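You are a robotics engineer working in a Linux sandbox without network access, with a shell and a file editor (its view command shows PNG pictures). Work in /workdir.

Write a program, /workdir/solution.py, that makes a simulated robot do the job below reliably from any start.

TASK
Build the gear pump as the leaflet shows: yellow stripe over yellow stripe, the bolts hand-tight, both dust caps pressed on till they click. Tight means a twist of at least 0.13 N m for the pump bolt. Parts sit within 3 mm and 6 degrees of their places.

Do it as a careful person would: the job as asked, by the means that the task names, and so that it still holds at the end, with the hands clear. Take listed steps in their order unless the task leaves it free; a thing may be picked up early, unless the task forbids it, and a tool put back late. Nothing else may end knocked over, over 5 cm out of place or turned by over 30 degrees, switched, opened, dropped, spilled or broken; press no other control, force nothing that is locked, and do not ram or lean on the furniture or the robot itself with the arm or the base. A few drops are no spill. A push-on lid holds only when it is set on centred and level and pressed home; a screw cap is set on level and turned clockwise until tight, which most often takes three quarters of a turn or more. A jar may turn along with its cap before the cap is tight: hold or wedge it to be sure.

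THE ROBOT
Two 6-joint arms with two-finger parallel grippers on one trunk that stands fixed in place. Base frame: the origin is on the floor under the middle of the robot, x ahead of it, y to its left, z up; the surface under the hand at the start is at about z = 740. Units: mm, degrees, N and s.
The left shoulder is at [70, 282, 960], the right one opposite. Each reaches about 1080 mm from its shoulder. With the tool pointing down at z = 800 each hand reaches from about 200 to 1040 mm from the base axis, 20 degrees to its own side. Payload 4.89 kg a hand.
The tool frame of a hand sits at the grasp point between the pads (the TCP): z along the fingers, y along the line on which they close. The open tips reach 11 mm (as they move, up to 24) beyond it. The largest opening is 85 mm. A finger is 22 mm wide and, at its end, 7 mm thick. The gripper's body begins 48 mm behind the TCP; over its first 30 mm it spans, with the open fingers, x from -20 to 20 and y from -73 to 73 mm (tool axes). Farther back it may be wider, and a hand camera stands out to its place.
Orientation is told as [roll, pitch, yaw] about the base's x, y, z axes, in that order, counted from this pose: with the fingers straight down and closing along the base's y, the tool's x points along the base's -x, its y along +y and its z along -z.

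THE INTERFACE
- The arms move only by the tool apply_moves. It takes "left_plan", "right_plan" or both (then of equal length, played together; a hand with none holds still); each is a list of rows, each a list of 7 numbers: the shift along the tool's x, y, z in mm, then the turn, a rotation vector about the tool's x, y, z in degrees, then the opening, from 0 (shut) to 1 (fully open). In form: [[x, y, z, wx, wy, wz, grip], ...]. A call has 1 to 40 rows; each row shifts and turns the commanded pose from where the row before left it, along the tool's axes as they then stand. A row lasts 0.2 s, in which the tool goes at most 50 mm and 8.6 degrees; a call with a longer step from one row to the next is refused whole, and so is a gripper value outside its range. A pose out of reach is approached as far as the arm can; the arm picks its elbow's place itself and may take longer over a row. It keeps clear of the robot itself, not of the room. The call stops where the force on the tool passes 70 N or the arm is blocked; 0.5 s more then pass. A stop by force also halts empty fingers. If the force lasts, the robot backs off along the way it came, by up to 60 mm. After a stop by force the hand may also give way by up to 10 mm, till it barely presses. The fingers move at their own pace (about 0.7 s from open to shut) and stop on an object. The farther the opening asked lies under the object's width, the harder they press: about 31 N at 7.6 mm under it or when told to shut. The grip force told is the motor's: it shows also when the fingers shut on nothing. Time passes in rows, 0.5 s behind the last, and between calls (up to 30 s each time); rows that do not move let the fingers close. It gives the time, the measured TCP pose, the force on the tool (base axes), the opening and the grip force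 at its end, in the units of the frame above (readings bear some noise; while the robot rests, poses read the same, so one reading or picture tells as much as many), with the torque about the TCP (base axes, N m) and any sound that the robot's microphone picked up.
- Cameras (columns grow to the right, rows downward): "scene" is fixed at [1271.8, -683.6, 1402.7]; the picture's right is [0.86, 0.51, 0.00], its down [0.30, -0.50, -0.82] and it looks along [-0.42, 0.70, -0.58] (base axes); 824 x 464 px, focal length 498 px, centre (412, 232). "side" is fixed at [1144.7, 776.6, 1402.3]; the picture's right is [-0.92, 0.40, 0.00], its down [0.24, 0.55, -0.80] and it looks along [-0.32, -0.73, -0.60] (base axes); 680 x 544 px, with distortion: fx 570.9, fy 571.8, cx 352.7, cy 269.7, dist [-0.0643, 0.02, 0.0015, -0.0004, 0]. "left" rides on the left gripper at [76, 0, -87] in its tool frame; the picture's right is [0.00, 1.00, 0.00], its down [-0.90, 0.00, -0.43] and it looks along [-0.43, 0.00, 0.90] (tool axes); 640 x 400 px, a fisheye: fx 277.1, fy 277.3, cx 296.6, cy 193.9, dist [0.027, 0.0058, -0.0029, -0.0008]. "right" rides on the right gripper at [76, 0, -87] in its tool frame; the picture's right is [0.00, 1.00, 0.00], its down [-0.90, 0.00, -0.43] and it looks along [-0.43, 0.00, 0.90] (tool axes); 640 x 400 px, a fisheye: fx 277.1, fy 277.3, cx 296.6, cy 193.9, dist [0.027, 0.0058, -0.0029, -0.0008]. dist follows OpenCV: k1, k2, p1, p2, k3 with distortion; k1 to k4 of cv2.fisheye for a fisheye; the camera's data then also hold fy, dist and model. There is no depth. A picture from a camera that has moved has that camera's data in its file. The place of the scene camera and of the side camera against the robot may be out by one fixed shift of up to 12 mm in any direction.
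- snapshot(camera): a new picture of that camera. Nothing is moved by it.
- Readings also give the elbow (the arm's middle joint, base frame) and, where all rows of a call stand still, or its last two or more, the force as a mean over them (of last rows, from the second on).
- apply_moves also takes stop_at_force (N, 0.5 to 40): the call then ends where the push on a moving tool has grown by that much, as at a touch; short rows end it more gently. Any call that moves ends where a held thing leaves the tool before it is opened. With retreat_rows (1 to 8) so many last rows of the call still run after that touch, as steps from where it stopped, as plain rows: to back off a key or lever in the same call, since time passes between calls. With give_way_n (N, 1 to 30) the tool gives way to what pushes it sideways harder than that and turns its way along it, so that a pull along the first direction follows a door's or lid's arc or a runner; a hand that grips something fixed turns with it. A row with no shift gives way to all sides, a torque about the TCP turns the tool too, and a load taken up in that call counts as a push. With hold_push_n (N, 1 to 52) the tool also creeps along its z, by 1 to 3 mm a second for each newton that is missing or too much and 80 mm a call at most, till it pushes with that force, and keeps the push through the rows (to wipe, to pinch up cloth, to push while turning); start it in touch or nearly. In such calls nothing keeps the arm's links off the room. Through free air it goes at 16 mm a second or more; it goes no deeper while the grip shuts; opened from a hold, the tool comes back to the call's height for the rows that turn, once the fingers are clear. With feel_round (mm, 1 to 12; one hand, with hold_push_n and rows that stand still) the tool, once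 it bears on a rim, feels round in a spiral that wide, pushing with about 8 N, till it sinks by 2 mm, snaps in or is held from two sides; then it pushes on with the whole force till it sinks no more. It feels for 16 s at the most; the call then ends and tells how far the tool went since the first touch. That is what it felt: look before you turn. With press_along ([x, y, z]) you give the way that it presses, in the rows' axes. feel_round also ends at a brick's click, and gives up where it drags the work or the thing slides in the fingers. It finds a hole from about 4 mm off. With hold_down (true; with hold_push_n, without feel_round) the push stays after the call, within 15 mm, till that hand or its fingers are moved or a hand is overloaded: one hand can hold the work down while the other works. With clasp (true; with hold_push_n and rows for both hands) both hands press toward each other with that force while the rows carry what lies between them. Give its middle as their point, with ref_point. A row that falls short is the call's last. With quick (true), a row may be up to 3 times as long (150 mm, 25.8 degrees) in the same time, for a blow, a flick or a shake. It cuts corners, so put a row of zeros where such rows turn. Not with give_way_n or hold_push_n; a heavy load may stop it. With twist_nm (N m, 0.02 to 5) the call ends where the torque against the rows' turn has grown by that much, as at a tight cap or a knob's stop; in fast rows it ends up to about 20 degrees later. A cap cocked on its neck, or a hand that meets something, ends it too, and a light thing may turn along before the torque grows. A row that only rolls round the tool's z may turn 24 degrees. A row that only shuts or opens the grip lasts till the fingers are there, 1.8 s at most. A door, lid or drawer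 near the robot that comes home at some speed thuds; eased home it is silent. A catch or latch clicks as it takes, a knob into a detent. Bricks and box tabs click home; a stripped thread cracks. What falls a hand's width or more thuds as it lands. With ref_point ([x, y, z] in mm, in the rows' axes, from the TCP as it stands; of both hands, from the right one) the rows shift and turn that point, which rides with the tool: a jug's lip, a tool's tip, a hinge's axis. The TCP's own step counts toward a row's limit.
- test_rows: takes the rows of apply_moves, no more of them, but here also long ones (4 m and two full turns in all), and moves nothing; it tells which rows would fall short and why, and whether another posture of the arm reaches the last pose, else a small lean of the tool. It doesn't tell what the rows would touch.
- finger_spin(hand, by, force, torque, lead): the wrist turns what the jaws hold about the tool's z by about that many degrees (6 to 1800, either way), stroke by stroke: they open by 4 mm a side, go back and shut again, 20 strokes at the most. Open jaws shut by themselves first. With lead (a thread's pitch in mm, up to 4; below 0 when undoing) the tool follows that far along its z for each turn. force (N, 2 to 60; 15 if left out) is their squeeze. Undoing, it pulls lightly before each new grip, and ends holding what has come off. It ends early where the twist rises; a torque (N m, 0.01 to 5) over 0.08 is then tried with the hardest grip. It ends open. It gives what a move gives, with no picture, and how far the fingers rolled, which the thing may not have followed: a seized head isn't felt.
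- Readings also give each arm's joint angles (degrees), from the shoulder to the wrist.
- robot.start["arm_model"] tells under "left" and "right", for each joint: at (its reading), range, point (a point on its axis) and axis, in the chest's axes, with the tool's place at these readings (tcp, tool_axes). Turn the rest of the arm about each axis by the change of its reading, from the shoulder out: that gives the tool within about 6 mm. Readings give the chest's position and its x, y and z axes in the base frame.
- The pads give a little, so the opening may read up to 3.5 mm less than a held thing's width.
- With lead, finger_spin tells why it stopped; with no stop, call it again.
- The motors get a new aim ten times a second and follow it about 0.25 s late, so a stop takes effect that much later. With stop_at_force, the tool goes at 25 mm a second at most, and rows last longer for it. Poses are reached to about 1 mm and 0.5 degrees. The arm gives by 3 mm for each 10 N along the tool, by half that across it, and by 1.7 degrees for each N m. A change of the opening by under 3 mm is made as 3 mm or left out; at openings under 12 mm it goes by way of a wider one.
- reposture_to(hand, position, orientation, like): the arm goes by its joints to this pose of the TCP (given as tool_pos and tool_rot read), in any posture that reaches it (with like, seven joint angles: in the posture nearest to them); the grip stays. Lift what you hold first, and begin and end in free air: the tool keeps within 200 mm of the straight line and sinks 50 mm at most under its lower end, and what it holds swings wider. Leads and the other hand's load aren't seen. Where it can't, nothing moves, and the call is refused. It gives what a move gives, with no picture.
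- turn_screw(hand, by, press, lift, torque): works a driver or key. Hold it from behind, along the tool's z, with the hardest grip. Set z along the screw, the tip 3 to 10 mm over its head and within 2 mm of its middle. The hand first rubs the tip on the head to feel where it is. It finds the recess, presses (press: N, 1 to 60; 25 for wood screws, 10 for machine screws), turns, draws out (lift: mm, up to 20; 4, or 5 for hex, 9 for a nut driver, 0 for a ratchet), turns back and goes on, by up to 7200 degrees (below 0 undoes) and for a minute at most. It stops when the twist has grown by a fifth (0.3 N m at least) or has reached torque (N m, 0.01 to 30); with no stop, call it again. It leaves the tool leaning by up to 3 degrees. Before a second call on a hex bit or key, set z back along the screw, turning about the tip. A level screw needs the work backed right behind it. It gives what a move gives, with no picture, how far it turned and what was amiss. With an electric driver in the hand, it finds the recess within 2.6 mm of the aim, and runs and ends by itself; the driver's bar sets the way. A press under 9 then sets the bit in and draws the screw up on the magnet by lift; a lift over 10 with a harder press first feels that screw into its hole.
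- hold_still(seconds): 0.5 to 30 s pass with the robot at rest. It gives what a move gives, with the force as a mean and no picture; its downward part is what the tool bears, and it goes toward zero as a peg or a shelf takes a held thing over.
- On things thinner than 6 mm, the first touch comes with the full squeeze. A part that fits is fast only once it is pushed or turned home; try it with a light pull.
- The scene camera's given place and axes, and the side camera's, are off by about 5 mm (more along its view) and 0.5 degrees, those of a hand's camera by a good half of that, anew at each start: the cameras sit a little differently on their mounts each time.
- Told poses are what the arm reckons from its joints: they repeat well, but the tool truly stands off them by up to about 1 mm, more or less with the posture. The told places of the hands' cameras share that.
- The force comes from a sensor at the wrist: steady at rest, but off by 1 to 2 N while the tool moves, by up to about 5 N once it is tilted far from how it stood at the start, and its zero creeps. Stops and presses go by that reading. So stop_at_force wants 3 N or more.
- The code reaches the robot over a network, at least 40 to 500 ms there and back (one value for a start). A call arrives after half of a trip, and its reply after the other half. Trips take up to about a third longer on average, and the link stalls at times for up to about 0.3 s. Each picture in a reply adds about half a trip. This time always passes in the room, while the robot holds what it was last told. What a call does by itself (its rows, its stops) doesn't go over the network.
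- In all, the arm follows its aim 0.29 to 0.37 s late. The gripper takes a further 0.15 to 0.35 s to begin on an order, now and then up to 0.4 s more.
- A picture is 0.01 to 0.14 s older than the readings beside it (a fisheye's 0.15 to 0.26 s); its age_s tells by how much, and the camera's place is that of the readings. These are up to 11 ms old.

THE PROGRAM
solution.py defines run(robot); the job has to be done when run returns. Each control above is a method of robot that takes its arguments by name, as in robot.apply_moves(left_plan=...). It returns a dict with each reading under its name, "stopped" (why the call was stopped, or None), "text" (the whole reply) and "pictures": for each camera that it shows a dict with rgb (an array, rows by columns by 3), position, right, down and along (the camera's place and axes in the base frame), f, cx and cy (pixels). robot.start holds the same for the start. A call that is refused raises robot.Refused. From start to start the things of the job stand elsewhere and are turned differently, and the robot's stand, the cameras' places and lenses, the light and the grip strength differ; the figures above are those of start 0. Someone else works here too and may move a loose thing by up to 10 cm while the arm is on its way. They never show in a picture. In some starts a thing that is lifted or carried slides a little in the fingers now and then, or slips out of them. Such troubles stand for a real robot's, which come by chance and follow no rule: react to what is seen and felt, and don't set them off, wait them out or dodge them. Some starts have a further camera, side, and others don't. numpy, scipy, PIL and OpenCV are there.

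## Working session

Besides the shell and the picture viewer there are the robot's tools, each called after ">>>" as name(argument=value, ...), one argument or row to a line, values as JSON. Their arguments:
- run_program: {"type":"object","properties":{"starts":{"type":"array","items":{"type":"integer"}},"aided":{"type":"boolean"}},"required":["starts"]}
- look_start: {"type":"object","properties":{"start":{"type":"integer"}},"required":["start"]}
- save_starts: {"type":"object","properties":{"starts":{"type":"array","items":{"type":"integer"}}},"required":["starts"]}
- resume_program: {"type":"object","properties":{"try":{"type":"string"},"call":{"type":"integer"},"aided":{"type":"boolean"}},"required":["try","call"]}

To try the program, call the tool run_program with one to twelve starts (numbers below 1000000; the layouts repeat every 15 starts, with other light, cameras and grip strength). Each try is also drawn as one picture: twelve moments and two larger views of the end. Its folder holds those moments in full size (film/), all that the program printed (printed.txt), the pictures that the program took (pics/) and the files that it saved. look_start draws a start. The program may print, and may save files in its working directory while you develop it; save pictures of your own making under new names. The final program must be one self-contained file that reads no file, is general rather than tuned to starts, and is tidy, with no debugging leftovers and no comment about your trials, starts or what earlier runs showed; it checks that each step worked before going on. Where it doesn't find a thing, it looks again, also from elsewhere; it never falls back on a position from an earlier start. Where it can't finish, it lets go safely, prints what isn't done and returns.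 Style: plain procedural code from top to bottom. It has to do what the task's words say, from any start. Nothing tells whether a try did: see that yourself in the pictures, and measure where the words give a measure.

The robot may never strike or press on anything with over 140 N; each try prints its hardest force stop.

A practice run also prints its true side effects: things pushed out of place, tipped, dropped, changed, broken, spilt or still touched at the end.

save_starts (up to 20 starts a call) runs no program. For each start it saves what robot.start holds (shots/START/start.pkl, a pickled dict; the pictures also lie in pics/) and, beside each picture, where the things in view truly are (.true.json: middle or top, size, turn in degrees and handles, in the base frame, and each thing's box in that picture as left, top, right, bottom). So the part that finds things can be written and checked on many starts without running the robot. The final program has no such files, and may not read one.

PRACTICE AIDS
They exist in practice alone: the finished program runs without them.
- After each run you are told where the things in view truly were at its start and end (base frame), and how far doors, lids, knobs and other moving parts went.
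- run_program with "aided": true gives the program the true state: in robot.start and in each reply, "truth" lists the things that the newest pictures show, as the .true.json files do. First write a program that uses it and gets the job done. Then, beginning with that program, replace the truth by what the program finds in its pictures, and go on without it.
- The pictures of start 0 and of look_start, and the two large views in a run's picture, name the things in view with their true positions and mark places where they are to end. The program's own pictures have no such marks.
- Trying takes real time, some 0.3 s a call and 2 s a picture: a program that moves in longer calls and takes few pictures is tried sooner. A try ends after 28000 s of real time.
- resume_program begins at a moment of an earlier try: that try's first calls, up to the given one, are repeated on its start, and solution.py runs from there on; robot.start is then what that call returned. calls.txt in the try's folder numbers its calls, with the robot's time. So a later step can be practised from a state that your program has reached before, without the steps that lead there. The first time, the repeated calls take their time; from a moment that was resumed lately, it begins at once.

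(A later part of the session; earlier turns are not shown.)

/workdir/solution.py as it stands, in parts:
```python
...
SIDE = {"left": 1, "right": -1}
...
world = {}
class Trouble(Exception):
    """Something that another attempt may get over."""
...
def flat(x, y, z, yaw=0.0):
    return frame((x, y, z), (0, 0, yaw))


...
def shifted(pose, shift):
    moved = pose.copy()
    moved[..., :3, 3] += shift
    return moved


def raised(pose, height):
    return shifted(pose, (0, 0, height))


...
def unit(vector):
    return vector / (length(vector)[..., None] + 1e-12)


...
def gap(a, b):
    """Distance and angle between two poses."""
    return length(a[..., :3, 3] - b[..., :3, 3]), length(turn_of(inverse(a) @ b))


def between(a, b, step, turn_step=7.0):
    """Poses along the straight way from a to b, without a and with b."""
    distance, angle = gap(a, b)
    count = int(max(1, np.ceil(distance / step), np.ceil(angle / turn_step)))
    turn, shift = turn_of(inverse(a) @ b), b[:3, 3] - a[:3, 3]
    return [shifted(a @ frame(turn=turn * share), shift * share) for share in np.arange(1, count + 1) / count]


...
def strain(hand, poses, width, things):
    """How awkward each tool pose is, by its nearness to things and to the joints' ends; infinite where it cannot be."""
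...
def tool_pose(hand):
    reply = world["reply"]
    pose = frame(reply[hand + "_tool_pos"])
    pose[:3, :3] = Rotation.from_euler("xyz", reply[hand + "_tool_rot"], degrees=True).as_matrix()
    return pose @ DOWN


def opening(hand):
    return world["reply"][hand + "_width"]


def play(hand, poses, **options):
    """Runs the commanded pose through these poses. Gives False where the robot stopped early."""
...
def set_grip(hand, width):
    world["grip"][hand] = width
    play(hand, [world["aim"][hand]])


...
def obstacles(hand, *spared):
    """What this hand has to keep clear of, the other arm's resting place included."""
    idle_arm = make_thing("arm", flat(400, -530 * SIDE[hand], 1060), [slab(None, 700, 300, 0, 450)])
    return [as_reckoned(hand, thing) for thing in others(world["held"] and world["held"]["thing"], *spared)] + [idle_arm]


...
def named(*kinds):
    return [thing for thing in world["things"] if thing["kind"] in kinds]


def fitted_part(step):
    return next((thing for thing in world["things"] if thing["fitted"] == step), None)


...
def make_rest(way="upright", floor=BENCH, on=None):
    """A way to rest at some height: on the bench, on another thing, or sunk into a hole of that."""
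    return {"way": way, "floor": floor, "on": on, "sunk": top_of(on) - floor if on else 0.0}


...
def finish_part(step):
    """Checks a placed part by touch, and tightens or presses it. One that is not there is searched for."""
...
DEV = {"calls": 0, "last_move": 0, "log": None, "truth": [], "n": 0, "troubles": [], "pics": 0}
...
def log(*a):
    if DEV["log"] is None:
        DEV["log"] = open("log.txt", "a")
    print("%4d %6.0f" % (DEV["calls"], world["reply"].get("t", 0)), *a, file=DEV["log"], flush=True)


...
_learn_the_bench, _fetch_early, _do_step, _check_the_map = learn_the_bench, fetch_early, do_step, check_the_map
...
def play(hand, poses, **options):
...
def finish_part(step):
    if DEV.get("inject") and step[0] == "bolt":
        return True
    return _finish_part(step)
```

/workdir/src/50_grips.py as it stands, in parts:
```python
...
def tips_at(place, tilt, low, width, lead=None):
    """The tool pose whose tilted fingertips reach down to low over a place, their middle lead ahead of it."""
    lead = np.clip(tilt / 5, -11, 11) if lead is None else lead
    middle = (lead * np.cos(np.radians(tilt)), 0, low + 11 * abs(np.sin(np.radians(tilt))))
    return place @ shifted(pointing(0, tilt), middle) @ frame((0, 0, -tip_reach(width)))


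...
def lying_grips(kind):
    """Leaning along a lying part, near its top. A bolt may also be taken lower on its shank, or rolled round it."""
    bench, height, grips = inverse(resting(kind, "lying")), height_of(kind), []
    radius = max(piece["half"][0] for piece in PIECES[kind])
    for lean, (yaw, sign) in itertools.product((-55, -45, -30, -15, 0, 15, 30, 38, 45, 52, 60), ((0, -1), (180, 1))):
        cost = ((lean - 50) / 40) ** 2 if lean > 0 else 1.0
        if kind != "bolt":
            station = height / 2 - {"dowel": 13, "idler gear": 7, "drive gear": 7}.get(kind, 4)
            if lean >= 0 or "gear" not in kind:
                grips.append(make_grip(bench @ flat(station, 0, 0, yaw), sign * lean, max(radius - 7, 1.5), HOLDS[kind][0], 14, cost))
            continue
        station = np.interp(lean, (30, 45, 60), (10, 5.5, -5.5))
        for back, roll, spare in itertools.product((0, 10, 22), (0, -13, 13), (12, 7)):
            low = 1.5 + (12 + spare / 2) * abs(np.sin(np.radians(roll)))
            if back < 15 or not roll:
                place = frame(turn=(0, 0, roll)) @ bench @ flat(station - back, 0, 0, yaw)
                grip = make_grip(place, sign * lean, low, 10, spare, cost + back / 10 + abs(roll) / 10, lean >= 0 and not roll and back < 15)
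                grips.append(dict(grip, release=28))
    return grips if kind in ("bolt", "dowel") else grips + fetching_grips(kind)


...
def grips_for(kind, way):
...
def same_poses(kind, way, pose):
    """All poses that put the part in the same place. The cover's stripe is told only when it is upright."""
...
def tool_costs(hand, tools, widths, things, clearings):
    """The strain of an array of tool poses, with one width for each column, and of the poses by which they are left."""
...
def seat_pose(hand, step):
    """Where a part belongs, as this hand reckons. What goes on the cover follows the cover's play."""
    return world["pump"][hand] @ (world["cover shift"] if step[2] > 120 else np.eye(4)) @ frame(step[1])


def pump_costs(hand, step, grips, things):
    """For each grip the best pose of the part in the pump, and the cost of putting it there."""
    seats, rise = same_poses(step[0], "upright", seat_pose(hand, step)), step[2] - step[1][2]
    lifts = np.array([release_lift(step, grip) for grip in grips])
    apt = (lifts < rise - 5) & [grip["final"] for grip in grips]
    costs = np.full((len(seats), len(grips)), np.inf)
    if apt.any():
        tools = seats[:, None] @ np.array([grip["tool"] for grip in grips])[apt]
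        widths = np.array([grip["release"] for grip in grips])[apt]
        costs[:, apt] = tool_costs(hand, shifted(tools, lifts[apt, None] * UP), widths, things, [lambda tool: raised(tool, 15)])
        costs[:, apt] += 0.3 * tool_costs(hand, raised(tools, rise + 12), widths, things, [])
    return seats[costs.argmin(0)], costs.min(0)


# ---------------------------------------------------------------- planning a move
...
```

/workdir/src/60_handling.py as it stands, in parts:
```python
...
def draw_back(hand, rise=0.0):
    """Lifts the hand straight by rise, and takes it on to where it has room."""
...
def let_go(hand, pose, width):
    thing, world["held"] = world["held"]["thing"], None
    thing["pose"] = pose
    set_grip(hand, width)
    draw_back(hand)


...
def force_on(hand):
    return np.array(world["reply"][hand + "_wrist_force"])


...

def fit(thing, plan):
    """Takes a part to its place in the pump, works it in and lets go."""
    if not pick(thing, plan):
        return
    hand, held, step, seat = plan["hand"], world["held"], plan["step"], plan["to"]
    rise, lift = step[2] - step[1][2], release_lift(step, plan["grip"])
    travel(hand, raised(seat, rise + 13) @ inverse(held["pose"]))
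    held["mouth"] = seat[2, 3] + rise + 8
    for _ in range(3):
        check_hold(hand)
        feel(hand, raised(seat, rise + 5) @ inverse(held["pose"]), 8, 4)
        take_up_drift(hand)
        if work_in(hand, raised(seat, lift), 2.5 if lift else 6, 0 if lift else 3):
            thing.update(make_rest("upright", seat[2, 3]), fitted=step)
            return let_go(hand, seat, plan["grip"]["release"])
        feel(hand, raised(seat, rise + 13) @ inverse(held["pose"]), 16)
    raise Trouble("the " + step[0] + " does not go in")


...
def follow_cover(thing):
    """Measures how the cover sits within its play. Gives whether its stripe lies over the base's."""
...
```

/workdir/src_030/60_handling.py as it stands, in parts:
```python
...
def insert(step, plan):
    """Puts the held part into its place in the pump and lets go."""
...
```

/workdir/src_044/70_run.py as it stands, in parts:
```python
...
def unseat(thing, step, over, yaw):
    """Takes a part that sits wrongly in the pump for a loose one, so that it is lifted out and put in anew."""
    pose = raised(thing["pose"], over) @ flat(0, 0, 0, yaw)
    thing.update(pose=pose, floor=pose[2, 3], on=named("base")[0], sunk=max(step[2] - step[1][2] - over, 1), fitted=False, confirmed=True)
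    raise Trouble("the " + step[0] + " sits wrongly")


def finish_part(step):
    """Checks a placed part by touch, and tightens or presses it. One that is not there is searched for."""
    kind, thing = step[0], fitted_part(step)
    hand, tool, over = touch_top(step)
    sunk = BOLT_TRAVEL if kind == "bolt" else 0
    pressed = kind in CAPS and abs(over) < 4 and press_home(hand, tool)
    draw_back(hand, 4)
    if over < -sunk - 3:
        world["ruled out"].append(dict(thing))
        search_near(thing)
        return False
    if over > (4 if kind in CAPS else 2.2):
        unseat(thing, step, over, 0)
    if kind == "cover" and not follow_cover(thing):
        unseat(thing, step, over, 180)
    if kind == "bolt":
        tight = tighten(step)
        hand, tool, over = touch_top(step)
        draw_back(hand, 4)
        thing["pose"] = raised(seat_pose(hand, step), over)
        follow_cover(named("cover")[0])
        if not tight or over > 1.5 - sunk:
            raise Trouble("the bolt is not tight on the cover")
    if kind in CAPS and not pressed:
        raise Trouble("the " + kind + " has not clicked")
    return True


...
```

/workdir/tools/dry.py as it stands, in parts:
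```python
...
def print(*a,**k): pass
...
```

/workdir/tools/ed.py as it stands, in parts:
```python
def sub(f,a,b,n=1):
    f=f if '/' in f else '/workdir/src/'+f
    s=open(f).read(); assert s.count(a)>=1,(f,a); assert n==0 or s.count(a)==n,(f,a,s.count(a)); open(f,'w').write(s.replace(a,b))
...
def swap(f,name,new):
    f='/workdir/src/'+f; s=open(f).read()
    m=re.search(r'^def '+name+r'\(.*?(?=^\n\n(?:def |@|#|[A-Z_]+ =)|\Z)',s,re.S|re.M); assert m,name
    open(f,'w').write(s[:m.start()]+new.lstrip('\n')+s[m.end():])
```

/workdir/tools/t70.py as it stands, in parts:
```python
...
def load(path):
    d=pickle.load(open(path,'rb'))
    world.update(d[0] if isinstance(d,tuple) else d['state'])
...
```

```bash
cd /workdir; cat src/10_geometry.py src/15_arm.py; cat tools/ed.py tools/mkstate.py | head -60
```

```text
# ---------------------------------------------------------------- poses and solids

def frame(position=(0, 0, 0), turn=(0, 0, 0)):
    """A 4 x 4 pose from a position and a rotation vector."""
    pose = np.eye(4)
    pose[:3, :3] = cv2.Rodrigues(np.radians(np.array(turn, float)))[0]
    pose[:3, 3] = position
    return pose


def flat(x, y, z, yaw=0.0):
    return frame((x, y, z), (0, 0, yaw))


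def pointing(yaw, tilt):
    """The tool pointing down, its fingers swung by tilt away from its camera's side."""
    return flat(0, 0, 0, yaw) @ frame(turn=(0, -tilt, 0)) @ DOWN


def inverse(pose):
    return np.linalg.inv(pose)


def carry(pose, points):
    return np.asarray(points, float) @ pose[:3, :3].T + pose[:3, 3]


def shifted(pose, shift):
    moved = pose.copy()
    moved[..., :3, 3] += shift
    return moved


def raised(pose, height):
    return shifted(pose, (0, 0, height))


def turned(pose, turn, about):
    """The pose after a turn, given in the base's axes, about a point."""
    return frame(about, turn) @ shifted(pose, -np.asarray(about))


def turn_of(pose):
    return np.degrees(Rotation.from_matrix(pose[..., :3, :3]).as_rotvec())


def yaw_of(pose):
    return np.degrees(np.arctan2(pose[1, 0], pose[0, 0]))


def length(vector):
    return np.sqrt(np.einsum("...i,...i", vector, vector))


def unit(vector):
    return vector / (length(vector)[..., None] + 1e-12)


def ring(radius, count, start=0.0):
    angles = np.radians(start + np.arange(count) * 360 / count)
    return radius * np.stack([np.cos(angles), np.sin(angles), 0 * angles], 1)


def gap(a, b):
    """Distance and angle between two poses."""
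    return length(a[..., :3, 3] - b[..., :3, 3]), length(turn_of(inverse(a) @ b))


def between(a, b, step, turn_step=7.0):
    """Poses along the straight way from a to b, without a and with b."""
    distance, angle = gap(a, b)
    count = int(max(1, np.ceil(distance / step), np.ceil(angle / turn_step)))
    turn, shift = turn_of(inverse(a) @ b), b[:3, 3] - a[:3, 3]
    return [shifted(a @ frame(turn=turn * share), shift * share) for share in np.arange(1, count + 1) / count]


def make_thing(kind, pose, pieces=None):
    pieces = pieces or PIECES[kind]
    low = np.min([piece["middle"] - piece["half"] for piece in pieces], 0)
    high = np.max([piece["middle"] + piece["half"] for piece in pieces], 0)
    return {"kind": kind, "pose": pose, "pieces": pieces, "fitted": False, "middle": (low + high) / 2,
            "corners": np.array(list(itertools.product(*zip(low, high))))}


def middle_of(thing):
    return carry(thing["pose"], thing["middle"])


def end_for_end(thing):
    """The thing's pose after a half turn about the vertical through its middle."""
    return turned(thing["pose"], 180 * UP, middle_of(thing))


def top_of(thing):
    """The height of the upper face of a level thing's first piece."""
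    body = thing["pieces"][0]
    return carry(thing["pose"], body["middle"])[2] + body["half"][2]


def height_of(kind):
    return max(piece["middle"][2] + piece["half"][2] for piece in PIECES[kind])


def thickness_of(kind):
    return 2 * PIECES[kind][0]["half"][2]


def others(*things):
    return [thing for thing in world["things"] if not any(thing is one for one in things)]


def piece_distance(piece, points):
    over = abs(points - piece["middle"]) - piece["half"]
    x, y, z = over[..., 0] + piece["corner"], over[..., 1] + piece["corner"], over[..., 2]
    side = np.hypot(np.maximum(x, 0), np.maximum(y, 0)) + np.minimum(np.maximum(x, y), 0) - piece["corner"]
    return np.hypot(np.maximum(side, 0), np.maximum(z, 0)) + np.minimum(np.maximum(side, z), 0)


def distance_to(things, points, far=90.0):
    """Each point's distance to the nearest of these things, below 0 inside."""
    nearest = np.full(points.shape[:-1], far)
    for thing in things:
        corners = carry(thing["pose"], thing["corners"])
        near = np.ones(nearest.shape, bool)
        for axis, (low, high) in enumerate(zip(corners.min(0) - far, corners.max(0) + far)):
            near &= (points[..., axis] > low) & (points[..., axis] < high)
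        if near.any():
            local = carry(inverse(thing["pose"]), points[near])
            nearest[near] = np.min([nearest[near]] + [piece_distance(piece, local) for piece in thing["pieces"]], 0)
    return nearest


def rim_of(piece, spacing):
    """Points round a piece at the height of its middle, with the way outward at each."""
    corner, (x, y) = piece["corner"], piece["half"][:2] - piece["corner"]
    points, outward = [], []
    for quarter, centre in enumerate(np.array([(x, y, 0), (-x, y, 0), (-x, -y, 0), (x, -y, 0)])):
        count = int(np.ceil(2.5 * corner / spacing))
        ways = ring(1, 4 * count, 45 / count)[quarter * count:(quarter + 1) * count]
        side, reach = ring(1, 4)[quarter], (y, x)[quarter % 2]
        steps = int(np.ceil(2 * reach / spacing))
        back = (np.arange(steps)[:, None] + 0.5) * 2 * reach / max(steps, 1) * np.cross(side, UP)
        points += [centre + corner * side + back, centre + corner * ways]
        outward += [np.tile(side, (len(back), 1)), ways]
    return piece["middle"] + np.vstack(points), np.vstack(outward)


def skin_of(kind):
    """Points on a part's sides and underside, in its own frame."""
    points = []
    for piece in PIECES[kind]:
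        rim, half = rim_of(piece, 14)[0], piece["half"][2] * UP
        points += [rim + share * half for share in np.linspace(-1, 1, 2 + int(half[2] / 8))]
        points += [piece["middle"] + share * (rim - piece["middle"]) - half for share in (0.2, 0.6) if piece["half"][0] > 12]
    return np.vstack(points)


def resting(kind, way):
    """How a thing rests on a level surface at z = 0. The way of a leaning plate is given as its turn from upright."""
    if way == "upright":
        return np.eye(4)
    if way == "lying" and kind == "bolt":
        return frame((-38, 0, 4.6), (0, 85.2, 0))
    if way == "lying":
        return frame((-height_of(kind) / 2, 0, max(piece["half"][0] for piece in PIECES[kind])), (0, 90, 0))
    pose = frame(turn={"upside down": (180, 0, 0), "on edge": (90, 0, 0), "on end": (0, 90, 0)}.get(way, way))
    return shifted(pose, -np.r_[carry(pose, PIECES[kind][0]["middle"])[:2], carry(pose, skin_of(kind))[:, 2].min()])


def way_of(pose):
    """The way of resting that is nearest to a plate's pose."""
    return ("on end", "on edge", "upright" if pose[2, 2] > 0 else "upside down")[np.argmax(abs(pose[2, :3]) * (1, 1, 1.3))]


# ---------------------------------------------------------------- the arms

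UPPER_ARM, FOREARM, WRIST_ASIDE, WRIST_AHEAD, HAND_LENGTH = 425.0, 392.0, 134.0, 100.0, 242.0
CAMERA_PLACE = np.array([76.0, 0.0, -87.0])
# The first joint is kept from swinging outward, since the room beside the robot is not mapped.
JOINT_RANGES = np.array([(-26, 120), (-60, 108), (9, 160), (-20, 250), (18, 162), (-172, 172)], float)


def shoulder_of(hand):
    return np.array([60.0, 420.0 * SIDE[hand], 960.0])


def joints_for(hand, poses):
    """The six joint angles for each tool pose; not finite where the arm cannot take it."""
    side, x, z = SIDE[hand], poses[..., :3, 0], poses[..., :3, 2]
    hub = poses[..., :3, 3] - HAND_LENGTH * z - shoulder_of(hand)
    with np.errstate(invalid="ignore"):
        heading = np.arctan2(hub[..., 1], hub[..., 0]) + side * np.arcsin(WRIST_ASIDE / length(hub[..., :2]))
        ahead = np.stack([np.cos(heading), np.sin(heading), 0 * heading], -1)
        left = np.cross(UP, ahead)
        link = unit(np.cross(z, left))
        wrist = hub - WRIST_AHEAD * link
        out, up = (wrist * ahead).sum(-1), wrist[..., 2]
        elbow = np.arccos((out ** 2 + up ** 2 - UPPER_ARM ** 2 - FOREARM ** 2) / (2 * UPPER_ARM * FOREARM))
        lift = np.arctan2(out, up) - np.arctan2(FOREARM * np.sin(elbow), UPPER_ARM + FOREARM * np.cos(elbow))
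        pitch = lift + elbow + np.arctan2(link[..., 2], (link * ahead).sum(-1))
        swing = np.pi / 2 + side * np.arctan2((z * left).sum(-1), (z * np.cross(left, link)).sum(-1))
        roll = side * np.arctan2((np.cross(link, x) * z).sum(-1), -(link * x).sum(-1))
        joints = np.degrees(np.stack([-side * heading, lift, elbow, pitch, swing, roll], -1))
    return joints


def links_of(hand, joints):
    """The tool poses for these joint angles, and balls (x, y, z, radius) that enclose the arm."""
    side, angles = SIDE[hand], np.radians(joints)[..., None]
    heading, lift, elbow, pitch, swing, roll = np.moveaxis(angles, -2, 0)
    ahead = np.concatenate([np.cos(heading), -side * np.sin(heading), 0 * heading], -1)
    left = np.cross(UP, ahead)
    inward = -side * left
    rising = ahead * np.sin(lift) + UP * np.cos(lift)
    bend = shoulder_of(hand) + UPPER_ARM * rising
    onward = ahead * np.sin(lift + elbow) + UP * np.cos(lift + elbow)
    wrist = bend + FOREARM * onward
    link = ahead * np.cos(lift + elbow - pitch) - UP * np.sin(lift + elbow - pitch)
    hub = wrist + WRIST_ASIDE * inward + WRIST_AHEAD * link
    z = np.cross(left, link) * np.sin(swing) + inward * np.cos(swing)
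    x = side * np.cross(z, link) * np.sin(roll) - link * np.cos(roll)
    poses = np.zeros(z.shape[:-1] + (4, 4))
    poses[..., :3, :], poses[..., 3, 3] = np.stack([x, np.cross(z, x), z, hub + HAND_LENGTH * z], -1), 1
    upper, fore = bend + 138 * inward, bend + 7 * inward
    tubes = [(upper - UPPER_ARM * rising, upper - 140 * rising, 54, 8), (upper - 110 * rising, upper + 19 * inward, 79, 5), (upper, upper, 79, 1),
             (fore, fore + 70 * onward, 57, 3), (fore + 100 * onward, fore + 310 * onward, 39, 9),
             (fore + 330 * onward, fore + 402 * onward, 63, 4), (wrist, wrist + 120 * inward, 44, 5),
             (hub - 118 * link, hub + 10 * link, 47, 5), (hub - 20 * z, hub + 100 * z, 44, 5)]
    balls = [np.concatenate([a + (b - a) * share, radius + 0 * heading], -1)
             for a, b, radius, count in tubes for share in np.linspace(0, 1, count)]
    return poses, np.stack(balls, -2)


def tip_reach(width):
    """How far the fingertips stand beyond the TCP at this opening."""
    return float(np.interp(width, (0, 10, 21, 34, 47, 59, 72, 85), (24, 24.4, 24.1, 23.1, 21.6, 19.4, 15.9, 10.7)))


def finger_balls(width):
    """The finger on the +y side as balls in the tool's frame: the pad, and the links behind it."""
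    y, z = width / 2, tip_reach(width)
    crank = np.interp(width, (0, 58, 85), (56, 62, 62)), np.interp(width, (0, 85), (-64, -88))
    pad = [(x, y + out, z - back, 0) for x in np.linspace(-11, 11, 5)
           for out, back in ((0, 0), (7, 0), (0, 9), (14, 7), (0, 18), (15, 18), (0, 28), (17, 28), (0, 37))]
    links = [ball for x in (-1, 1) for ball in (
        (7 * x, y + 17, z - 40, 6.5), (9 * x, y + 25.5, z - 51, 7), (14 * x, y + 7.5, z - 44.5, 6),
        (9 * x, (y + 25.5 + crank[0]) / 2, (z - 51 + crank[1]) / 2, 8), (9 * x, *crank, 9))]
    return np.array(pad, float), np.array(links)


def hand_balls(width):
    finger = np.vstack(finger_balls(width))
    body = [(x, y, -60, 12) for x in (-8, 8) for y in (-25, 0, 25)]
    body += [(0, 0, -105, 42), (-41, 0, -100, 26), (48, 0, -108, 20), (72, 0, -96, 24), (90, 0, -96, 24)]
    return np.vstack([finger, finger * (1, -1, 1, 1), body])


def within_ranges(joints):
    return ((joints > JOINT_RANGES[:, 0]) & (joints < JOINT_RANGES[:, 1])).all(-1)


def room_at(hand, joints, balls, things):
    """The least distance of the arm and these tool balls to the bench and to each thing, for each row of joint angles."""
    poses, arm = links_of(hand, joints)
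    centres = np.concatenate([arm[..., :3], balls[:, :3] @ poses[:, :3, :3].swapaxes(1, 2) + poses[:, None, :3, 3]], 1)
    radii = np.concatenate([arm[0, :, 3], balls[:, 3]])
    low, high = centres - radii[:, None], centres + radii[:, None]
    room = np.full((1 + len(things), len(joints)), 40.0)
    room[0] = low[..., 2].min(1) - BENCH
    for row, thing in zip(room[1:], things):
        corners = carry(thing["pose"], thing["corners"])
        near = low[..., 2] < corners[:, 2].max() + 40
        near[near] = ((low[near] < corners.max(0) + 40) & (high[near] > corners.min(0) - 40)).all(1)
        which, ball = np.nonzero(near)
        np.minimum.at(row, which, distance_to([thing], centres[near], 110.0) - radii[ball])
    return room


def strain(hand, poses, width, things):
    """How awkward each tool pose is, by its nearness to things and to the joints' ends; infinite where it cannot be."""
    joints = joints_for(hand, poses)
    cost, able = np.full(len(poses), np.inf), within_ranges(joints)
    if able.any():
        joints = joints[able]
        room = room_at(hand, joints, hand_balls(width), things)
        nearness = (6 / (np.maximum(room[1:], 0) + 1) ** 1.3 * (room[1:] < 25)).sum(0)
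        awkward = nearness + (14 / joints[:, 2]) ** 2 + 0.3 * (joints[:, 5] / 172) ** 4
        cost[able] = np.where(room.min(0) > 0.4, awkward, np.inf)
    return cost


def chain(stops):
    """Joint angles in small steps through these stops."""
    pace = np.array([0.7, 0.7, 1.0, 2.0, 2.0, 4.0])
    legs = [np.linspace(a, b, 2 + int((abs(b - a) / pace).sum()))[1:] for a, b in zip(stops, stops[1:])]
    return np.vstack([stops[0]] + legs)


def high_detours(first, last):
    """Joint angles by which the arm may pass over things, the plainest way first."""
    lift, fold = np.array([0, -1, 0, -1, 0, 0]), np.array([0, -0.8, 1, 0.2, 0, 0])
    lifts = sorted(itertools.product((0, 3, 6, 10, 15, 22), repeat=2), key=sum)
    detours = [[first + a * lift, last + b * lift] for a, b in lifts]
    chance = np.random.default_rng(0)
    for _ in range(120):
        a, b, c = chance.uniform(0, (12, 12, 30))
        halfway = first + chance.uniform() * (last - first) + c * lift + chance.normal(0, 20) * fold
        halfway += chance.normal(0, (12, 0, 0, 10, 10, 30))
        detours.append([first + a * lift + chance.uniform(0, 12) * fold, halfway, last + b * lift + chance.uniform(0, 12) * fold])
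    return detours


def low_detours(hand, first, last, balls, things):
    """Joint angles by which the hand keeps close over the bench, so that its load cannot fall far; the lowest way first."""
    ends = links_of(hand, np.array([first, last]))[0]
    share = np.linspace(0, 1, 8 + int(sum(gap(*ends)) / 20))[:, None]
    line = links_of(hand, first + share * (last - first))[0]
    own = (line[:, 2, :3] @ balls[:, :3].T + line[:, 2, 3:] - balls[:, 3]).min(1) - BENCH
    aside, heights, detours = unit(np.cross(UP, (ends[1] - ends[0])[:3, 3])), np.arange(12, 200, 12.0), []
    for bulge in (0, 40, -40, 80, -80, 140, -140):
        way = shifted(line, bulge * np.sin(np.pi * share) * aside - own[:, None] * UP)
        joints = joints_for(hand, np.array([raised(way, height) for height in heights]))
        free = within_ranges(joints)
        free[free] = room_at(hand, joints[free], balls, things).min(0) > 11 if free.any() else []
        floor = np.where(free.any(0), heights[free.argmax(0)], own)
        floor[[0, -1]] = own[[0, -1]]
        floor = (ndimage.maximum_filter1d(floor, 3) - 30 * (len(share) - 1) * abs(share - share.T)).max(1)
        way = shifted(way, floor[:, None] * UP)
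        detours.append((length(np.diff(way[:, :3, 3], axis=0)) @ floor[1:], joints_for(hand, way[1:-1])))
    return [detour for _, detour in sorted(detours, key=lambda pair: pair[0]) if np.isfinite(detour).all()]


def find_route(hand, start, goal, balls, things, loaded):
    """Tool poses from start to goal that keep clear of everything, or None."""
    first, last = ends = joints_for(hand, np.array([start, goal]))
    if not np.isfinite(ends).all():
        return None
    end_room = room_at(hand, ends, balls, things).min(0)
    choices = [(7, detour) for detour in low_detours(hand, first, last, balls, things)] if loaded else []
    for wanted, detour in choices + list(itertools.product((22, 8), high_detours(first, last))):
        joints = chain([first, *detour, last])
        if ((joints < np.minimum(JOINT_RANGES[:, 0], ends.min(0))) | (joints > np.maximum(JOINT_RANGES[:, 1], ends.max(0)))).any():
            continue
        poses = links_of(hand, joints)[0]
        gone = np.r_[0, np.cumsum(length(np.diff(poses[:, :3, 3], axis=0)))]
        need = np.minimum(*(room - 1.5 + 0.25 * np.maximum(way - 50, 0) for room, way in zip(end_room, (gone, gone[-1] - gone))))
        if (room_at(hand, joints, balls, things).min(0) > np.minimum(need, wanted)).all():
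            return poses
    return None
def sub(f,a,b,n=1):
    f=f if '/' in f else '/workdir/src/'+f
    s=open(f).read(); assert s.count(a)>=1,(f,a); assert n==0 or s.count(a)==n,(f,a,s.count(a)); open(f,'w').write(s.replace(a,b))
import re
def swap(f,name,new):
    f='/workdir/src/'+f; s=open(f).read()
    m=re.search(r'^def '+name+r'\(.*?(?=^\n\n(?:def |@|#|[A-Z_]+ =)|\Z)',s,re.S|re.M); assert m,name
    open(f,'w').write(s[:m.start()]+new.lstrip('\n')+s[m.end():])
"""mkstate.py RUN NSTEP CALL: a state for resuming a run of the final build, with NSTEP parts fitted"""
import sys; sys.path.insert(0,'/workdir/tools')
from t51 import *
run,n,call=sys.argv[1],int(sys.argv[2]),int(sys.argv[3])
V=final_views(run,0,34); map_large_things(V[:16]); base=named('base')[0]
for hand,own in (('right',V[16:24]),('left',V[24:32])):
    fits=[fit_mount(dict(base,pose=shifted(base['pose'],shift)),own) for shift in [0*UP,*ring(8,5)]]
    share,world['mount'][hand],world['pump'][hand]=max(fits,key=lambda one:one[0]); base['pose']=world['pump'][hand]
half=flat(0,0,0,180)
if stripe_evidence(base['pose']@half,V[16:32])>stripe_evidence(base['pose'],V[16:32]): world['pump']={h:p@half for h,p in world['pump'].items()}
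map_large_things(V[:16]+V[32:]); named('base')[0]['pose']=world['pump']['left']; map_small_things(V[:16]+V[32:])
world.update({'cover shift':np.eye(4),'steps':list(STEPS),'surveys':1,'troubles':[],'busy':sys.argv[4]})
for step in STEPS[:n]:
    t=loose(step[0])[0]; seat=seat_pose('left',step); t.update(make_rest('upright',seat[2,3]),pose=seat,fitted=step)
world['steps']=list(STEPS[n-1:])
print(world['pump']['right'][:3,3],[(t['kind'],middle_of(t).round()) for t in loose(*COUNTS)])
pickle.dump((dict(world),call),open(f'/workdir/runs/{run}/made.pkl','wb'))
```

```bash
cd /workdir; cat build.py; cat > /tmp/e1.py <<'EOF'
import sys; sys.path.insert(0,'/workdir/tools')
from ed import *
sub('50_grips.py', '''                grips.append(dict(grip, release=28))
''', '''                grips.append(dict(grip, release=14, off=tips_at(flat(0, 0, 0, yaw), -22 * sign, 60.5, 14, 23 * sign)))
''')
sub('50_grips.py', '''        costs[:, apt] += 0.3 * tool_costs(hand, raised(tools, rise + 12), widths, things, [])
''', '''        costs[:, apt] += 0.3 * tool_costs(hand, raised(tools, rise + 12), widths, things, [])
        if "off" in grips[0]:
            costs[:, apt] += 0.5 * tool_costs(hand, seats[:, None] @ np.array([grip["off"] for grip in grips])[apt], widths, things, [])
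''')
sub('60_handling.py', '''def fit(thing, plan):''', '''def ease_down(hand, seat):
    """Opens the fingers a little and draws them off, so that a bolt's flange rides down their edges instead of falling."""
    held, start = world["held"], world["aim"][hand]
    off = shifted(seat, (start @ held["pose"] - seat)[:3, 3] * (1, 1, 0)) @ held["grip"]["off"]
    world["held"], held["thing"]["pose"] = None, seat
    set_grip(hand, held["grip"]["release"])
    if not play(hand, between(start, off, 1, 2), stop_at_force=8):
        log("   ease down stopped", (tool_pose(hand) - off)[:3, 3], force_on(hand))  # DEV
        set_grip(hand, 28)
    draw_back(hand)


def fit(thing, plan):''')
sub('60_handling.py', '''            return let_go(hand, seat, plan["grip"]["release"])
''', '''            return ease_down(hand, seat) if "off" in plan["grip"] else let_go(hand, seat, plan["grip"]["release"])
''')
EOF
python /tmp/e1.py
cat > tools/exp2.py <<'EOF'


def say(text):
    r = world["robot"].snapshot(camera="scene")
    hand = world["busy"]
    T = [t for t in r["truth"] if t["name"] in ("pump bolt",) and t["centre"][2] > 790]
    print(text, tool_pose(hand)[:3, 3], "tilt %.0f" % np.degrees(np.arccos(-tool_pose(hand)[2, 2])), force_on(hand), opening(hand), [(t["centre"], t["tilt"]) for t in T], flush=True)


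def build():
    saved = pickle.load(open(EXP, "rb"))["state"]
    world.update(saved)
    hand = world["busy"]
    world["aim"][hand] = tool_pose(hand)
    held = world["held"]
    grip = min(grips_for("bolt", "lying"), key=lambda grip: sum(gap(grip["tool"], held["grip"]["tool"])))
    seats = same_poses("bolt", "upright", seat_pose(hand, world["steps"][0]))
    seat = seats[np.argmin(gap(seats, tool_pose(hand) @ held["pose"])[1])]
    start = world["aim"][hand]
    off = shifted(seat, (start @ held["pose"] - seat)[:3, 3] * (1, 1, 0)) @ grip["off"]
    print("strain", strain(hand, off[None], 14, obstacles(hand)), gap(start, off))
    say("start")
    held["thing"].update(make_rest("upright", seat[2, 3]), fitted=world["steps"][0], pose=seat)
    world["held"] = None
    set_grip(hand, 14)
    say("open")
    poses = between(start, off, 1, 2)
    for k in range(0, len(poses), 4):
        print(play(hand, poses[k:k + 4], stop_at_force=8), end=" ")
        say("ramp")
    draw_back(hand)
    say("back")
    print(finish_part(world["steps"][0]))
    raise Trouble("end")


def clear_the_hands():
    pass
EOF
python build.py; cat tools/exp2.py >> solution.py; echo 'EXP = "/workdir/runs/047_start145/s0380.pkl"' >> solution.py; sed -n 378,386p runs/047_start145/calls.txt | cut -c1-160; ls runs/047_start145/s038*
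```

```text
"""python build.py [final]: concatenates src into solution.py"""
import glob, sys
text = "".join(open(f).read() for f in sorted(glob.glob("/workdir/src/[0-9]*.py")))
if "final" in sys.argv:
    text = "".join(line for line in text.splitlines(True) if not line.rstrip().endswith("# DEV"))
else:
    text += open("/workdir/tools/devhooks.py").read()
compile(text, "solution.py", "exec")
open("/workdir/solution.py", "w").write(text)
print(len(text.splitlines()), "lines")
2520 lines
378 784.4 s apply_moves
379 785.6 s hold_still
380 785.8 s snapshot
381 787.4 s apply_moves
382 788.4 s apply_moves
383 793.7 s apply_moves
384 795.2 s apply_moves
385 798.0 s apply_moves
386 804.4 s apply_moves
runs/047_start145/s0380.pkl
```

>>> resume_program(
  try="047_start145",
  call=383,
  aided=true,
)

```text
start 145: the program ran to its end; ended at 965 s after 39 calls; force stops 0; side effects: none; picture: runs/048_start145/film.png
truly, at the start (base frame, mm): bronze bushing middle [587.0, 274.0, 750.0], turned -6.0 degrees; bronze bushing middle [964.0, 185.0, 750.0], turned 91.0 degrees; bronze bushing middle [844.0, 269.0, 750.0], turned 71.0 degrees; bronze bushing middle [646.0, 171.0, 750.0], turned 153.0 degrees; dowel pin middle [950.0, 281.0, 799.0], turned -90.0 degrees; dowel pin middle [950.0, 241.0, 799.0], turned -90.0 degrees; drive gear middle [744.0, 237.0, 790.0], turned -23.0 degrees; idler gear middle [950.0, 331.0, 813.0], turned -90.0 degrees; wear plate middle [862.0, 390.0, 753.0], turned -90.0 degrees; gear housing middle [651.0, -37.0, 751.0], turned 53.0 degrees; pump cover middle [775.0, -218.0, 761.0], turned -36.0 degrees; blue dust cap middle [982.0, 82.0, 749.0], turned -76.0 degrees; red dust cap middle [802.0, -108.0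, 749.0], turned 0.0 degrees; pump bolt middle [1015.0, -122.0, 747.0], turned 96.0 degrees; pump bolt middle [1017.0, -361.0, 747.0], turned -73.0 degrees; pump bolt middle [894.0, -244.0, 747.0], turned 40.0 degrees
truly, at the end (base frame, mm): bronze bushing middle [840.0, 115.0, 800.0], turned 37.0 degrees; bronze bushing middle [840.0, 84.0, 842.0], turned -51.0 degrees; bronze bushing middle [840.0, 115.0, 842.0], turned 79.0 degrees; bronze bushing middle [840.0, 84.0, 800.0], turned -147.0 degrees; dowel pin middle [840.0, 54.0, 815.0], turned -103.0 degrees; dowel pin middle [840.0, 146.0, 815.0], turned -110.0 degrees; drive gear middle [840.0, 116.0, 804.0], turned 0.0 degrees; idler gear middle [840.0, 84.0, 823.0], turned -121.0 degrees; wear plate middle [840.0, 100.0, 806.0], turned -90.0 degrees; gear housing middle [840.0, 99.0, 821.0], turned 90.0 degrees; pump cover middle [841.0, 99.0, 854.0], turned -90.0 degrees; blue dust cap middle [982.0, 82.0, 749.0], turned -76.0 degrees; red dust cap middle [802.0, -108.0, 749.0], turned 0.0 degrees; pump bolt middle [1015.0, -122.0, 747.0], turned 96.0 degrees; pump bolt middle [1017.0, -361.0, 747.0], turned -73.0 degrees; pump bolt middle [821.0, 142.0, 834.0], turned 121.0 degrees
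strain [1.] (np.float64(12.334667180082862), np.float64(24.80154582125709))
start [805.1 151.4 885.5] tilt 47 [-0.1  0.2 -0.2] 9.2 [([822.0, 142.0, 868.0], 0)]
open [805.1 151.4 885.5] tilt 47 [-0.5  0.   0.1] 14.1 [([822.0, 141.0, 859.0], 4)]
True ramp [801.3 153.4 886.7] tilt 39 [-1.4  1.1  0. ] 14.4 [([823.0, 141.0, 852.0], 5)]
True ramp [798.3 154.9 887.8] tilt 32 [-1.9 -0.6 -1.3] 14.8 [([821.0, 142.0, 840.0], 0)]
True ramp [795.1 157.1 888.9] tilt 24 [ 0.2 -0.3  0.4] 14.1 [([821.0, 142.0, 840.0], 0)]
True ramp [794.  157.4 888.2] tilt 22 [0.  0.4 0.1] 14.1 [([821.0, 142.0, 840.0], 0)]
back [790.5 159.2 911.9] tilt 22 [-0.4  0.1  0.1] 14.1 [([821.0, 142.0, 840.0], 0)]
True
Stopped: end
Not done: bolt, bolt, bolt, bolt, red cap, blue cap
```

```bash
cd /workdir; sed -i 's/for k in range(0, len(poses), 4):/for k in range(0, len(poses), 1):/; s/poses\[k:k + 4\]/poses[k:k + 1]/; s/^    print(finish_part.*$//' tools/exp2.py; python build.py; cat tools/exp2.py >> solution.py; echo 'EXP = "/workdir/runs/047_start145/s0380.pkl"' >> solution.py
```

```text
2520 lines
```

>>> resume_program(
  try="047_start145",
  call=383,
  aided=true,
)

```text
start 145: the program ran to its end; ended at 816 s after 31 calls; force stops 0; side effects: none; picture: runs/049_start145/film.png
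truly, at the start (base frame, mm): bronze bushing middle [587.0, 274.0, 750.0], turned -6.0 degrees; bronze bushing middle [964.0, 185.0, 750.0], turned 91.0 degrees; bronze bushing middle [844.0, 269.0, 750.0], turned 71.0 degrees; bronze bushing middle [646.0, 171.0, 750.0], turned 153.0 degrees; dowel pin middle [950.0, 281.0, 799.0], turned -90.0 degrees; dowel pin middle [950.0, 241.0, 799.0], turned -90.0 degrees; drive gear middle [744.0, 237.0, 790.0], turned -23.0 degrees; idler gear middle [950.0, 331.0, 813.0], turned -90.0 degrees; wear plate middle [862.0, 390.0, 753.0], turned -90.0 degrees; gear housing middle [651.0, -37.0, 751.0], turned 53.0 degrees; pump cover middle [775.0, -218.0, 761.0], turned -36.0 degrees; blue dust cap middle [982.0, 82.0, 749.0], turned -76.0 degrees; red dust cap middle [802.0, -108.0, 749.0], turned 0.0 degrees; pump bolt middle [1015.0, -122.0, 747.0], turned 96.0 degrees; pump bolt middle [1017.0, -361.0, 747.0], turned -73.0 degrees; pump bolt middle [894.0, -244.0, 747.0], turned 40.0 degrees
truly, at the end (base frame, mm): wear plate middle [840.0, 100.0, 806.0], turned -90.0 degrees; gear housing middle [840.0, 99.0, 821.0], turned 90.0 degrees; pump cover middle [841.0, 99.0, 854.0], turned -91.0 degrees; blue dust cap middle [982.0, 82.0, 749.0], turned -76.0 degrees; red dust cap middle [802.0, -108.0, 749.0], turned 0.0 degrees; pump bolt middle [1015.0, -122.0, 747.0], turned 96.0 degrees; pump bolt middle [1017.0, -361.0, 747.0], turned -73.0 degrees; pump bolt middle [822.0, 141.0, 840.0], turned 135.0 degrees; pump bolt middle [991.0, -260.0, 747.0], turned 76.0 degrees; leaflet middle [1155.0, 183.0, 873.0], turned -91.0 degrees
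strain [1.] (np.float64(12.334667180082862), np.float64(24.80154582125709))
start [805.1 151.4 885.5] tilt 47 [-0.1  0.2 -0.2] 9.2 [([822.0, 142.0, 868.0], 0)]
open [805.1 151.4 885.5] tilt 47 [-0.6  0.6 -0.1] 14.1 [([822.0, 141.0, 859.0], 4)]
True ramp [804.  151.9 885.6] tilt 45 [-0.8  0.3 -0.4] 14.1 [([822.0, 141.0, 857.0], 4)]
True ramp [802.9 152.  886.4] tilt 43 [-0.4  0.9  0.3] 14.1 [([823.0, 141.0, 855.0], 5)]
True ramp [801.7 153.  886.2] tilt 41 [-0.3  0.7 -0.8] 14.1 [([823.0, 141.0, 853.0], 5)]
True ramp [801.5 153.2 886.5] tilt 39 [-0.9  1.  -0.9] 14.4 [([823.0, 141.0, 852.0], 5)]
True ramp [800.2 153.7 887. ] tilt 38 [-0.5  1.  -1.1] 14.1 [([823.0, 141.0, 850.0], 5)]
True ramp [800.4 153.6 887. ] tilt 35 [-0.5  0.8  0.2] 14.1 [([823.0, 141.0, 849.0], 5)]
True ramp [799.4 154.  887.2] tilt 34 [0.1 0.6 0.1] 14.1 [([822.0, 141.0, 840.0], 2)]
True ramp [797.9 155.1 887.1] tilt 32 [ 0.1  0.4 -0.1] 14.1 [([822.0, 141.0, 840.0], 2)]
True ramp [797.3 155.1 888. ] tilt 30 [-0.3 -0.1  0. ] 14.1 [([822.0, 141.0, 840.0], 2)]
True ramp [797.3 156.2 887.8] tilt 28 [-0.2  0.7  0.2] 14.1 [([822.0, 141.0, 840.0], 2)]
True ramp [796.2 156.7 888.2] tilt 26 [0.1 0.  0.2] 14.1 [([822.0, 141.0, 840.0], 2)]
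True ramp [795.3 156.5 888.1] tilt 24 [ 0.  -0.1  0.2] 14.1 [([822.0, 141.0, 840.0], 2)]
True ramp [793.8 157.4 888.6] tilt 22 [0.1 0.  0. ] 14.1 [([822.0, 141.0, 840.0], 2)]
back [790.6 159.4 912.1] tilt 22 [ 0.3 -0.1 -0.1] 14.1 [([822.0, 141.0, 840.0], 2)]
Stopped: end
Not done: bolt, bolt, bolt, bolt, red cap, blue cap
```

```bash
cd /workdir; cat > /tmp/e2.py <<'EOF'
import sys; sys.path.insert(0,'/workdir/tools')
from ed import *
sub('50_grips.py', "off=tips_at(flat(0, 0, 0, yaw), -22 * sign, 60.5, 14, 23 * sign)", "off=tips_at(flat(0, 0, 0, yaw), -28 * sign, 60.5, 14, 23.5 * sign)")
swap('60_handling.py', 'ease_down', '''
def ease_down(hand, seat):
    """Opens the fingers a little and draws them off, so that a bolt's flange rides down their edges instead of falling."""
    held, start = world["held"], world["aim"][hand]
    off = shifted(seat, (start @ held["pose"] - seat)[:3, 3] * (1, 1, 0)) @ held["grip"]["off"]
    reared = shifted(off, 10 * unit(off[:3, 2] * (1, 1, 0)))
    world["held"], held["thing"]["pose"] = None, seat
    set_grip(hand, held["grip"]["release"])
    if not play(hand, between(start, reared, 1.5, 2.5) + between(reared, off, 1), stop_at_force=8):
        log("   ease down stopped", (tool_pose(hand) - off)[:3, 3], force_on(hand))  # DEV
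        set_grip(hand, 28)
    draw_back(hand)
''')
sub('70_run.py', '''        draw_back(hand, 4)
        thing["pose"] = raised(seat_pose(hand, step), over)
        follow_cover(named("cover")[0])
        if not tight or over > 1.5 - sunk:
            raise Trouble("the bolt is not tight on the cover")
''', '''        draw_back(hand, 4)
        follow_cover(named("cover")[0])
        if not tight and over < 1.5 - sunk:
            unseat(thing, step, over, 0)
        if not tight or over > 1.5 - sunk:
            raise Trouble("the bolt is not tight on the cover")
        thing["pose"] = raised(thing["pose"], over)
''')
EOF
python /tmp/e2.py
cat > tools/exp3.py <<'EOF'


def build():
    saved = pickle.load(open("/workdir/runs/047_start145/s0424.pkl", "rb"))["state"]
    world.update(saved)
    for hand in SIDE:
        world["aim"][hand] = tool_pose(hand)
    step = world["steps"][0]
    thing = fitted_part(step)
    thing["pose"] = seat_pose("left", step)
    try:
        unseat(thing, step, -6.3, 0)
    except Trouble:
        pass
    _do_step(step)
    _do_step(world["steps"].pop(0) and world["steps"][0])
    raise Trouble("end")


def clear_the_hands():
    pass
EOF
python build.py; cat tools/exp3.py >> solution.py; sed -n 420,426p runs/047_start145/calls.txt; for s in 112 141 146 200; do echo == $s; tail -12 dry/$s.txt | cut -c1-200; done
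```

```text
2523 lines
420 1102.3 s apply_moves
421 1106.4 s apply_moves
422 1108.4 s apply_moves
423 1109.6 s hold_still
424 1109.8 s snapshot
425 1111.2 s apply_moves
426 1114.4 s apply_moves
== 112
   gripped 0 [0. 0. 0.]
   fit gripped [0. 0. 0.] share 1.00
   slip [ 0. -0.  0.] [ 0. -0. -0.]
SLIP bushing lying [876.32  19.92 758.  ]
TROUBLE the bushing has left the fingers @ place_part>move_part>fit>travel>play
TROUBLE no grip on the bushing @ place_part>move_part
TROUBLE no grip on the bushing @ place_part>move_part
TROUBLE no grip on the bushing @ place_part>move_part
TROUBLE no grip on the bushing @ place_part>move_part
TROUBLE no grip on the bushing @ place_part>move_part
TROUBLE no grip on the bushing @ place_part>move_part
TROUBLE too many attempts at the bushing @ do_step
== 141
   gripped 0 [0. 0. 0.]
   fit gripped [0. 0. 0.] share 1.00
   slip [0. 0. 0.] [ 0. -0.  0.]
SLIP bushing upright [849.75  78.4  748.  ]
TROUBLE the bushing has left the fingers @ place_part>move_part>fit>travel>play
TROUBLE no grip on the bushing @ place_part>move_part
TROUBLE no grip on the bushing @ place_part>move_part
TROUBLE no grip on the bushing @ place_part>move_part
TROUBLE no grip on the bushing @ place_part>move_part
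TROUBLE no grip on the bushing @ place_part>move_part
TROUBLE no grip on the bushing @ place_part>move_part
TROUBLE too many attempts at the bushing @ do_step
== 146
   gripped 0 [0. 0. 0.]
   fit gripped [0. 0. 0.] share 1.00
   slip [-0.  0. -0.] [ 0.  0. -0.]
SLIP housing upright [862.02   5.19 748.  ]
TROUBLE the housing has left the fingers @ place_part>move_part>fit>travel>play
TROUBLE no grip on the housing @ place_part>move_part
TROUBLE no grip on the housing @ place_part>move_part
TROUBLE no grip on the housing @ place_part>move_part
TROUBLE no grip on the housing @ place_part>move_part
TROUBLE no grip on the housing @ place_part>move_part
TROUBLE no grip on the housing @ place_part>move_part
TROUBLE too many attempts at the housing @ do_step
== 200
   gripped 0 [0. 0. 0.]
   fit gripped [0. 0. 0.] share 1.00
   slip [ 0. -0.  0.] [-0.  0.  0.]
SLIP bushing lying [ 899.73 -110.58  758.  ]
TROUBLE the bushing has left the fingers @ place_part>move_part>fit>travel>play
TROUBLE no grip on the bushing @ place_part>move_part
TROUBLE no grip on the bushing @ place_part>move_part
TROUBLE no grip on the bushing @ place_part>move_part
TROUBLE no grip on the bushing @ place_part>move_part
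TROUBLE no grip on the bushing @ place_part>move_part
TROUBLE no grip on the bushing @ place_part>move_part
TROUBLE too many attempts at the bushing @ do_step
```

>>> resume_program(
  try="047_start145",
  call=422,
  aided=true,
)

```text
start 145: the program ran to its end; ended at 1511 s after 92 calls; force stops 0; side effects: none; picture: runs/050_start145/film.png
truly, at the start (base frame, mm): bronze bushing middle [587.0, 274.0, 750.0], turned -6.0 degrees; bronze bushing middle [964.0, 185.0, 750.0], turned 91.0 degrees; bronze bushing middle [844.0, 269.0, 750.0], turned 71.0 degrees; bronze bushing middle [646.0, 171.0, 750.0], turned 153.0 degrees; dowel pin middle [950.0, 281.0, 799.0], turned -90.0 degrees; dowel pin middle [950.0, 241.0, 799.0], turned -90.0 degrees; drive gear middle [744.0, 237.0, 790.0], turned -23.0 degrees; idler gear middle [950.0, 331.0, 813.0], turned -90.0 degrees; wear plate middle [862.0, 390.0, 753.0], turned -90.0 degrees; gear housing middle [651.0, -37.0, 751.0], turned 53.0 degrees; pump cover middle [775.0, -218.0, 761.0], turned -36.0 degrees; blue dust cap middle [982.0, 82.0, 749.0], turned -76.0 degrees; red dust cap middle [802.0, -108.0, 749.0], turned 0.0 degrees; pump bolt middle [1015.0, -122.0, 747.0], turned 96.0 degrees; pump bolt middle [1017.0, -361.0, 747.0], turned -73.0 degrees; pump bolt middle [894.0, -244.0, 747.0], turned 40.0 degrees
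truly, at the end (base frame, mm): wear plate middle [840.0, 100.0, 806.0], turned -90.0 degrees; gear housing middle [840.0, 100.0, 821.0], turned 90.0 degrees; pump cover middle [840.0, 100.0, 854.0], turned -90.0 degrees; blue dust cap middle [982.0, 82.0, 749.0], turned -76.0 degrees; red dust cap middle [802.0, -108.0, 749.0], turned 0.0 degrees; pump bolt middle [1015.0, -122.0, 747.0], turned 96.0 degrees; pump bolt middle [859.0, 58.0, 834.0], turned -137.0 degrees; pump bolt middle [821.0, 142.0, 834.0], turned 105.0 degrees; pump bolt middle [991.0, -260.0, 747.0], turned 76.0 degrees; leaflet middle [1155.0, 183.0, 873.0], turned -91.0 degrees
Stopped: end
Not done: bolt, bolt, bolt, red cap, blue cap
```

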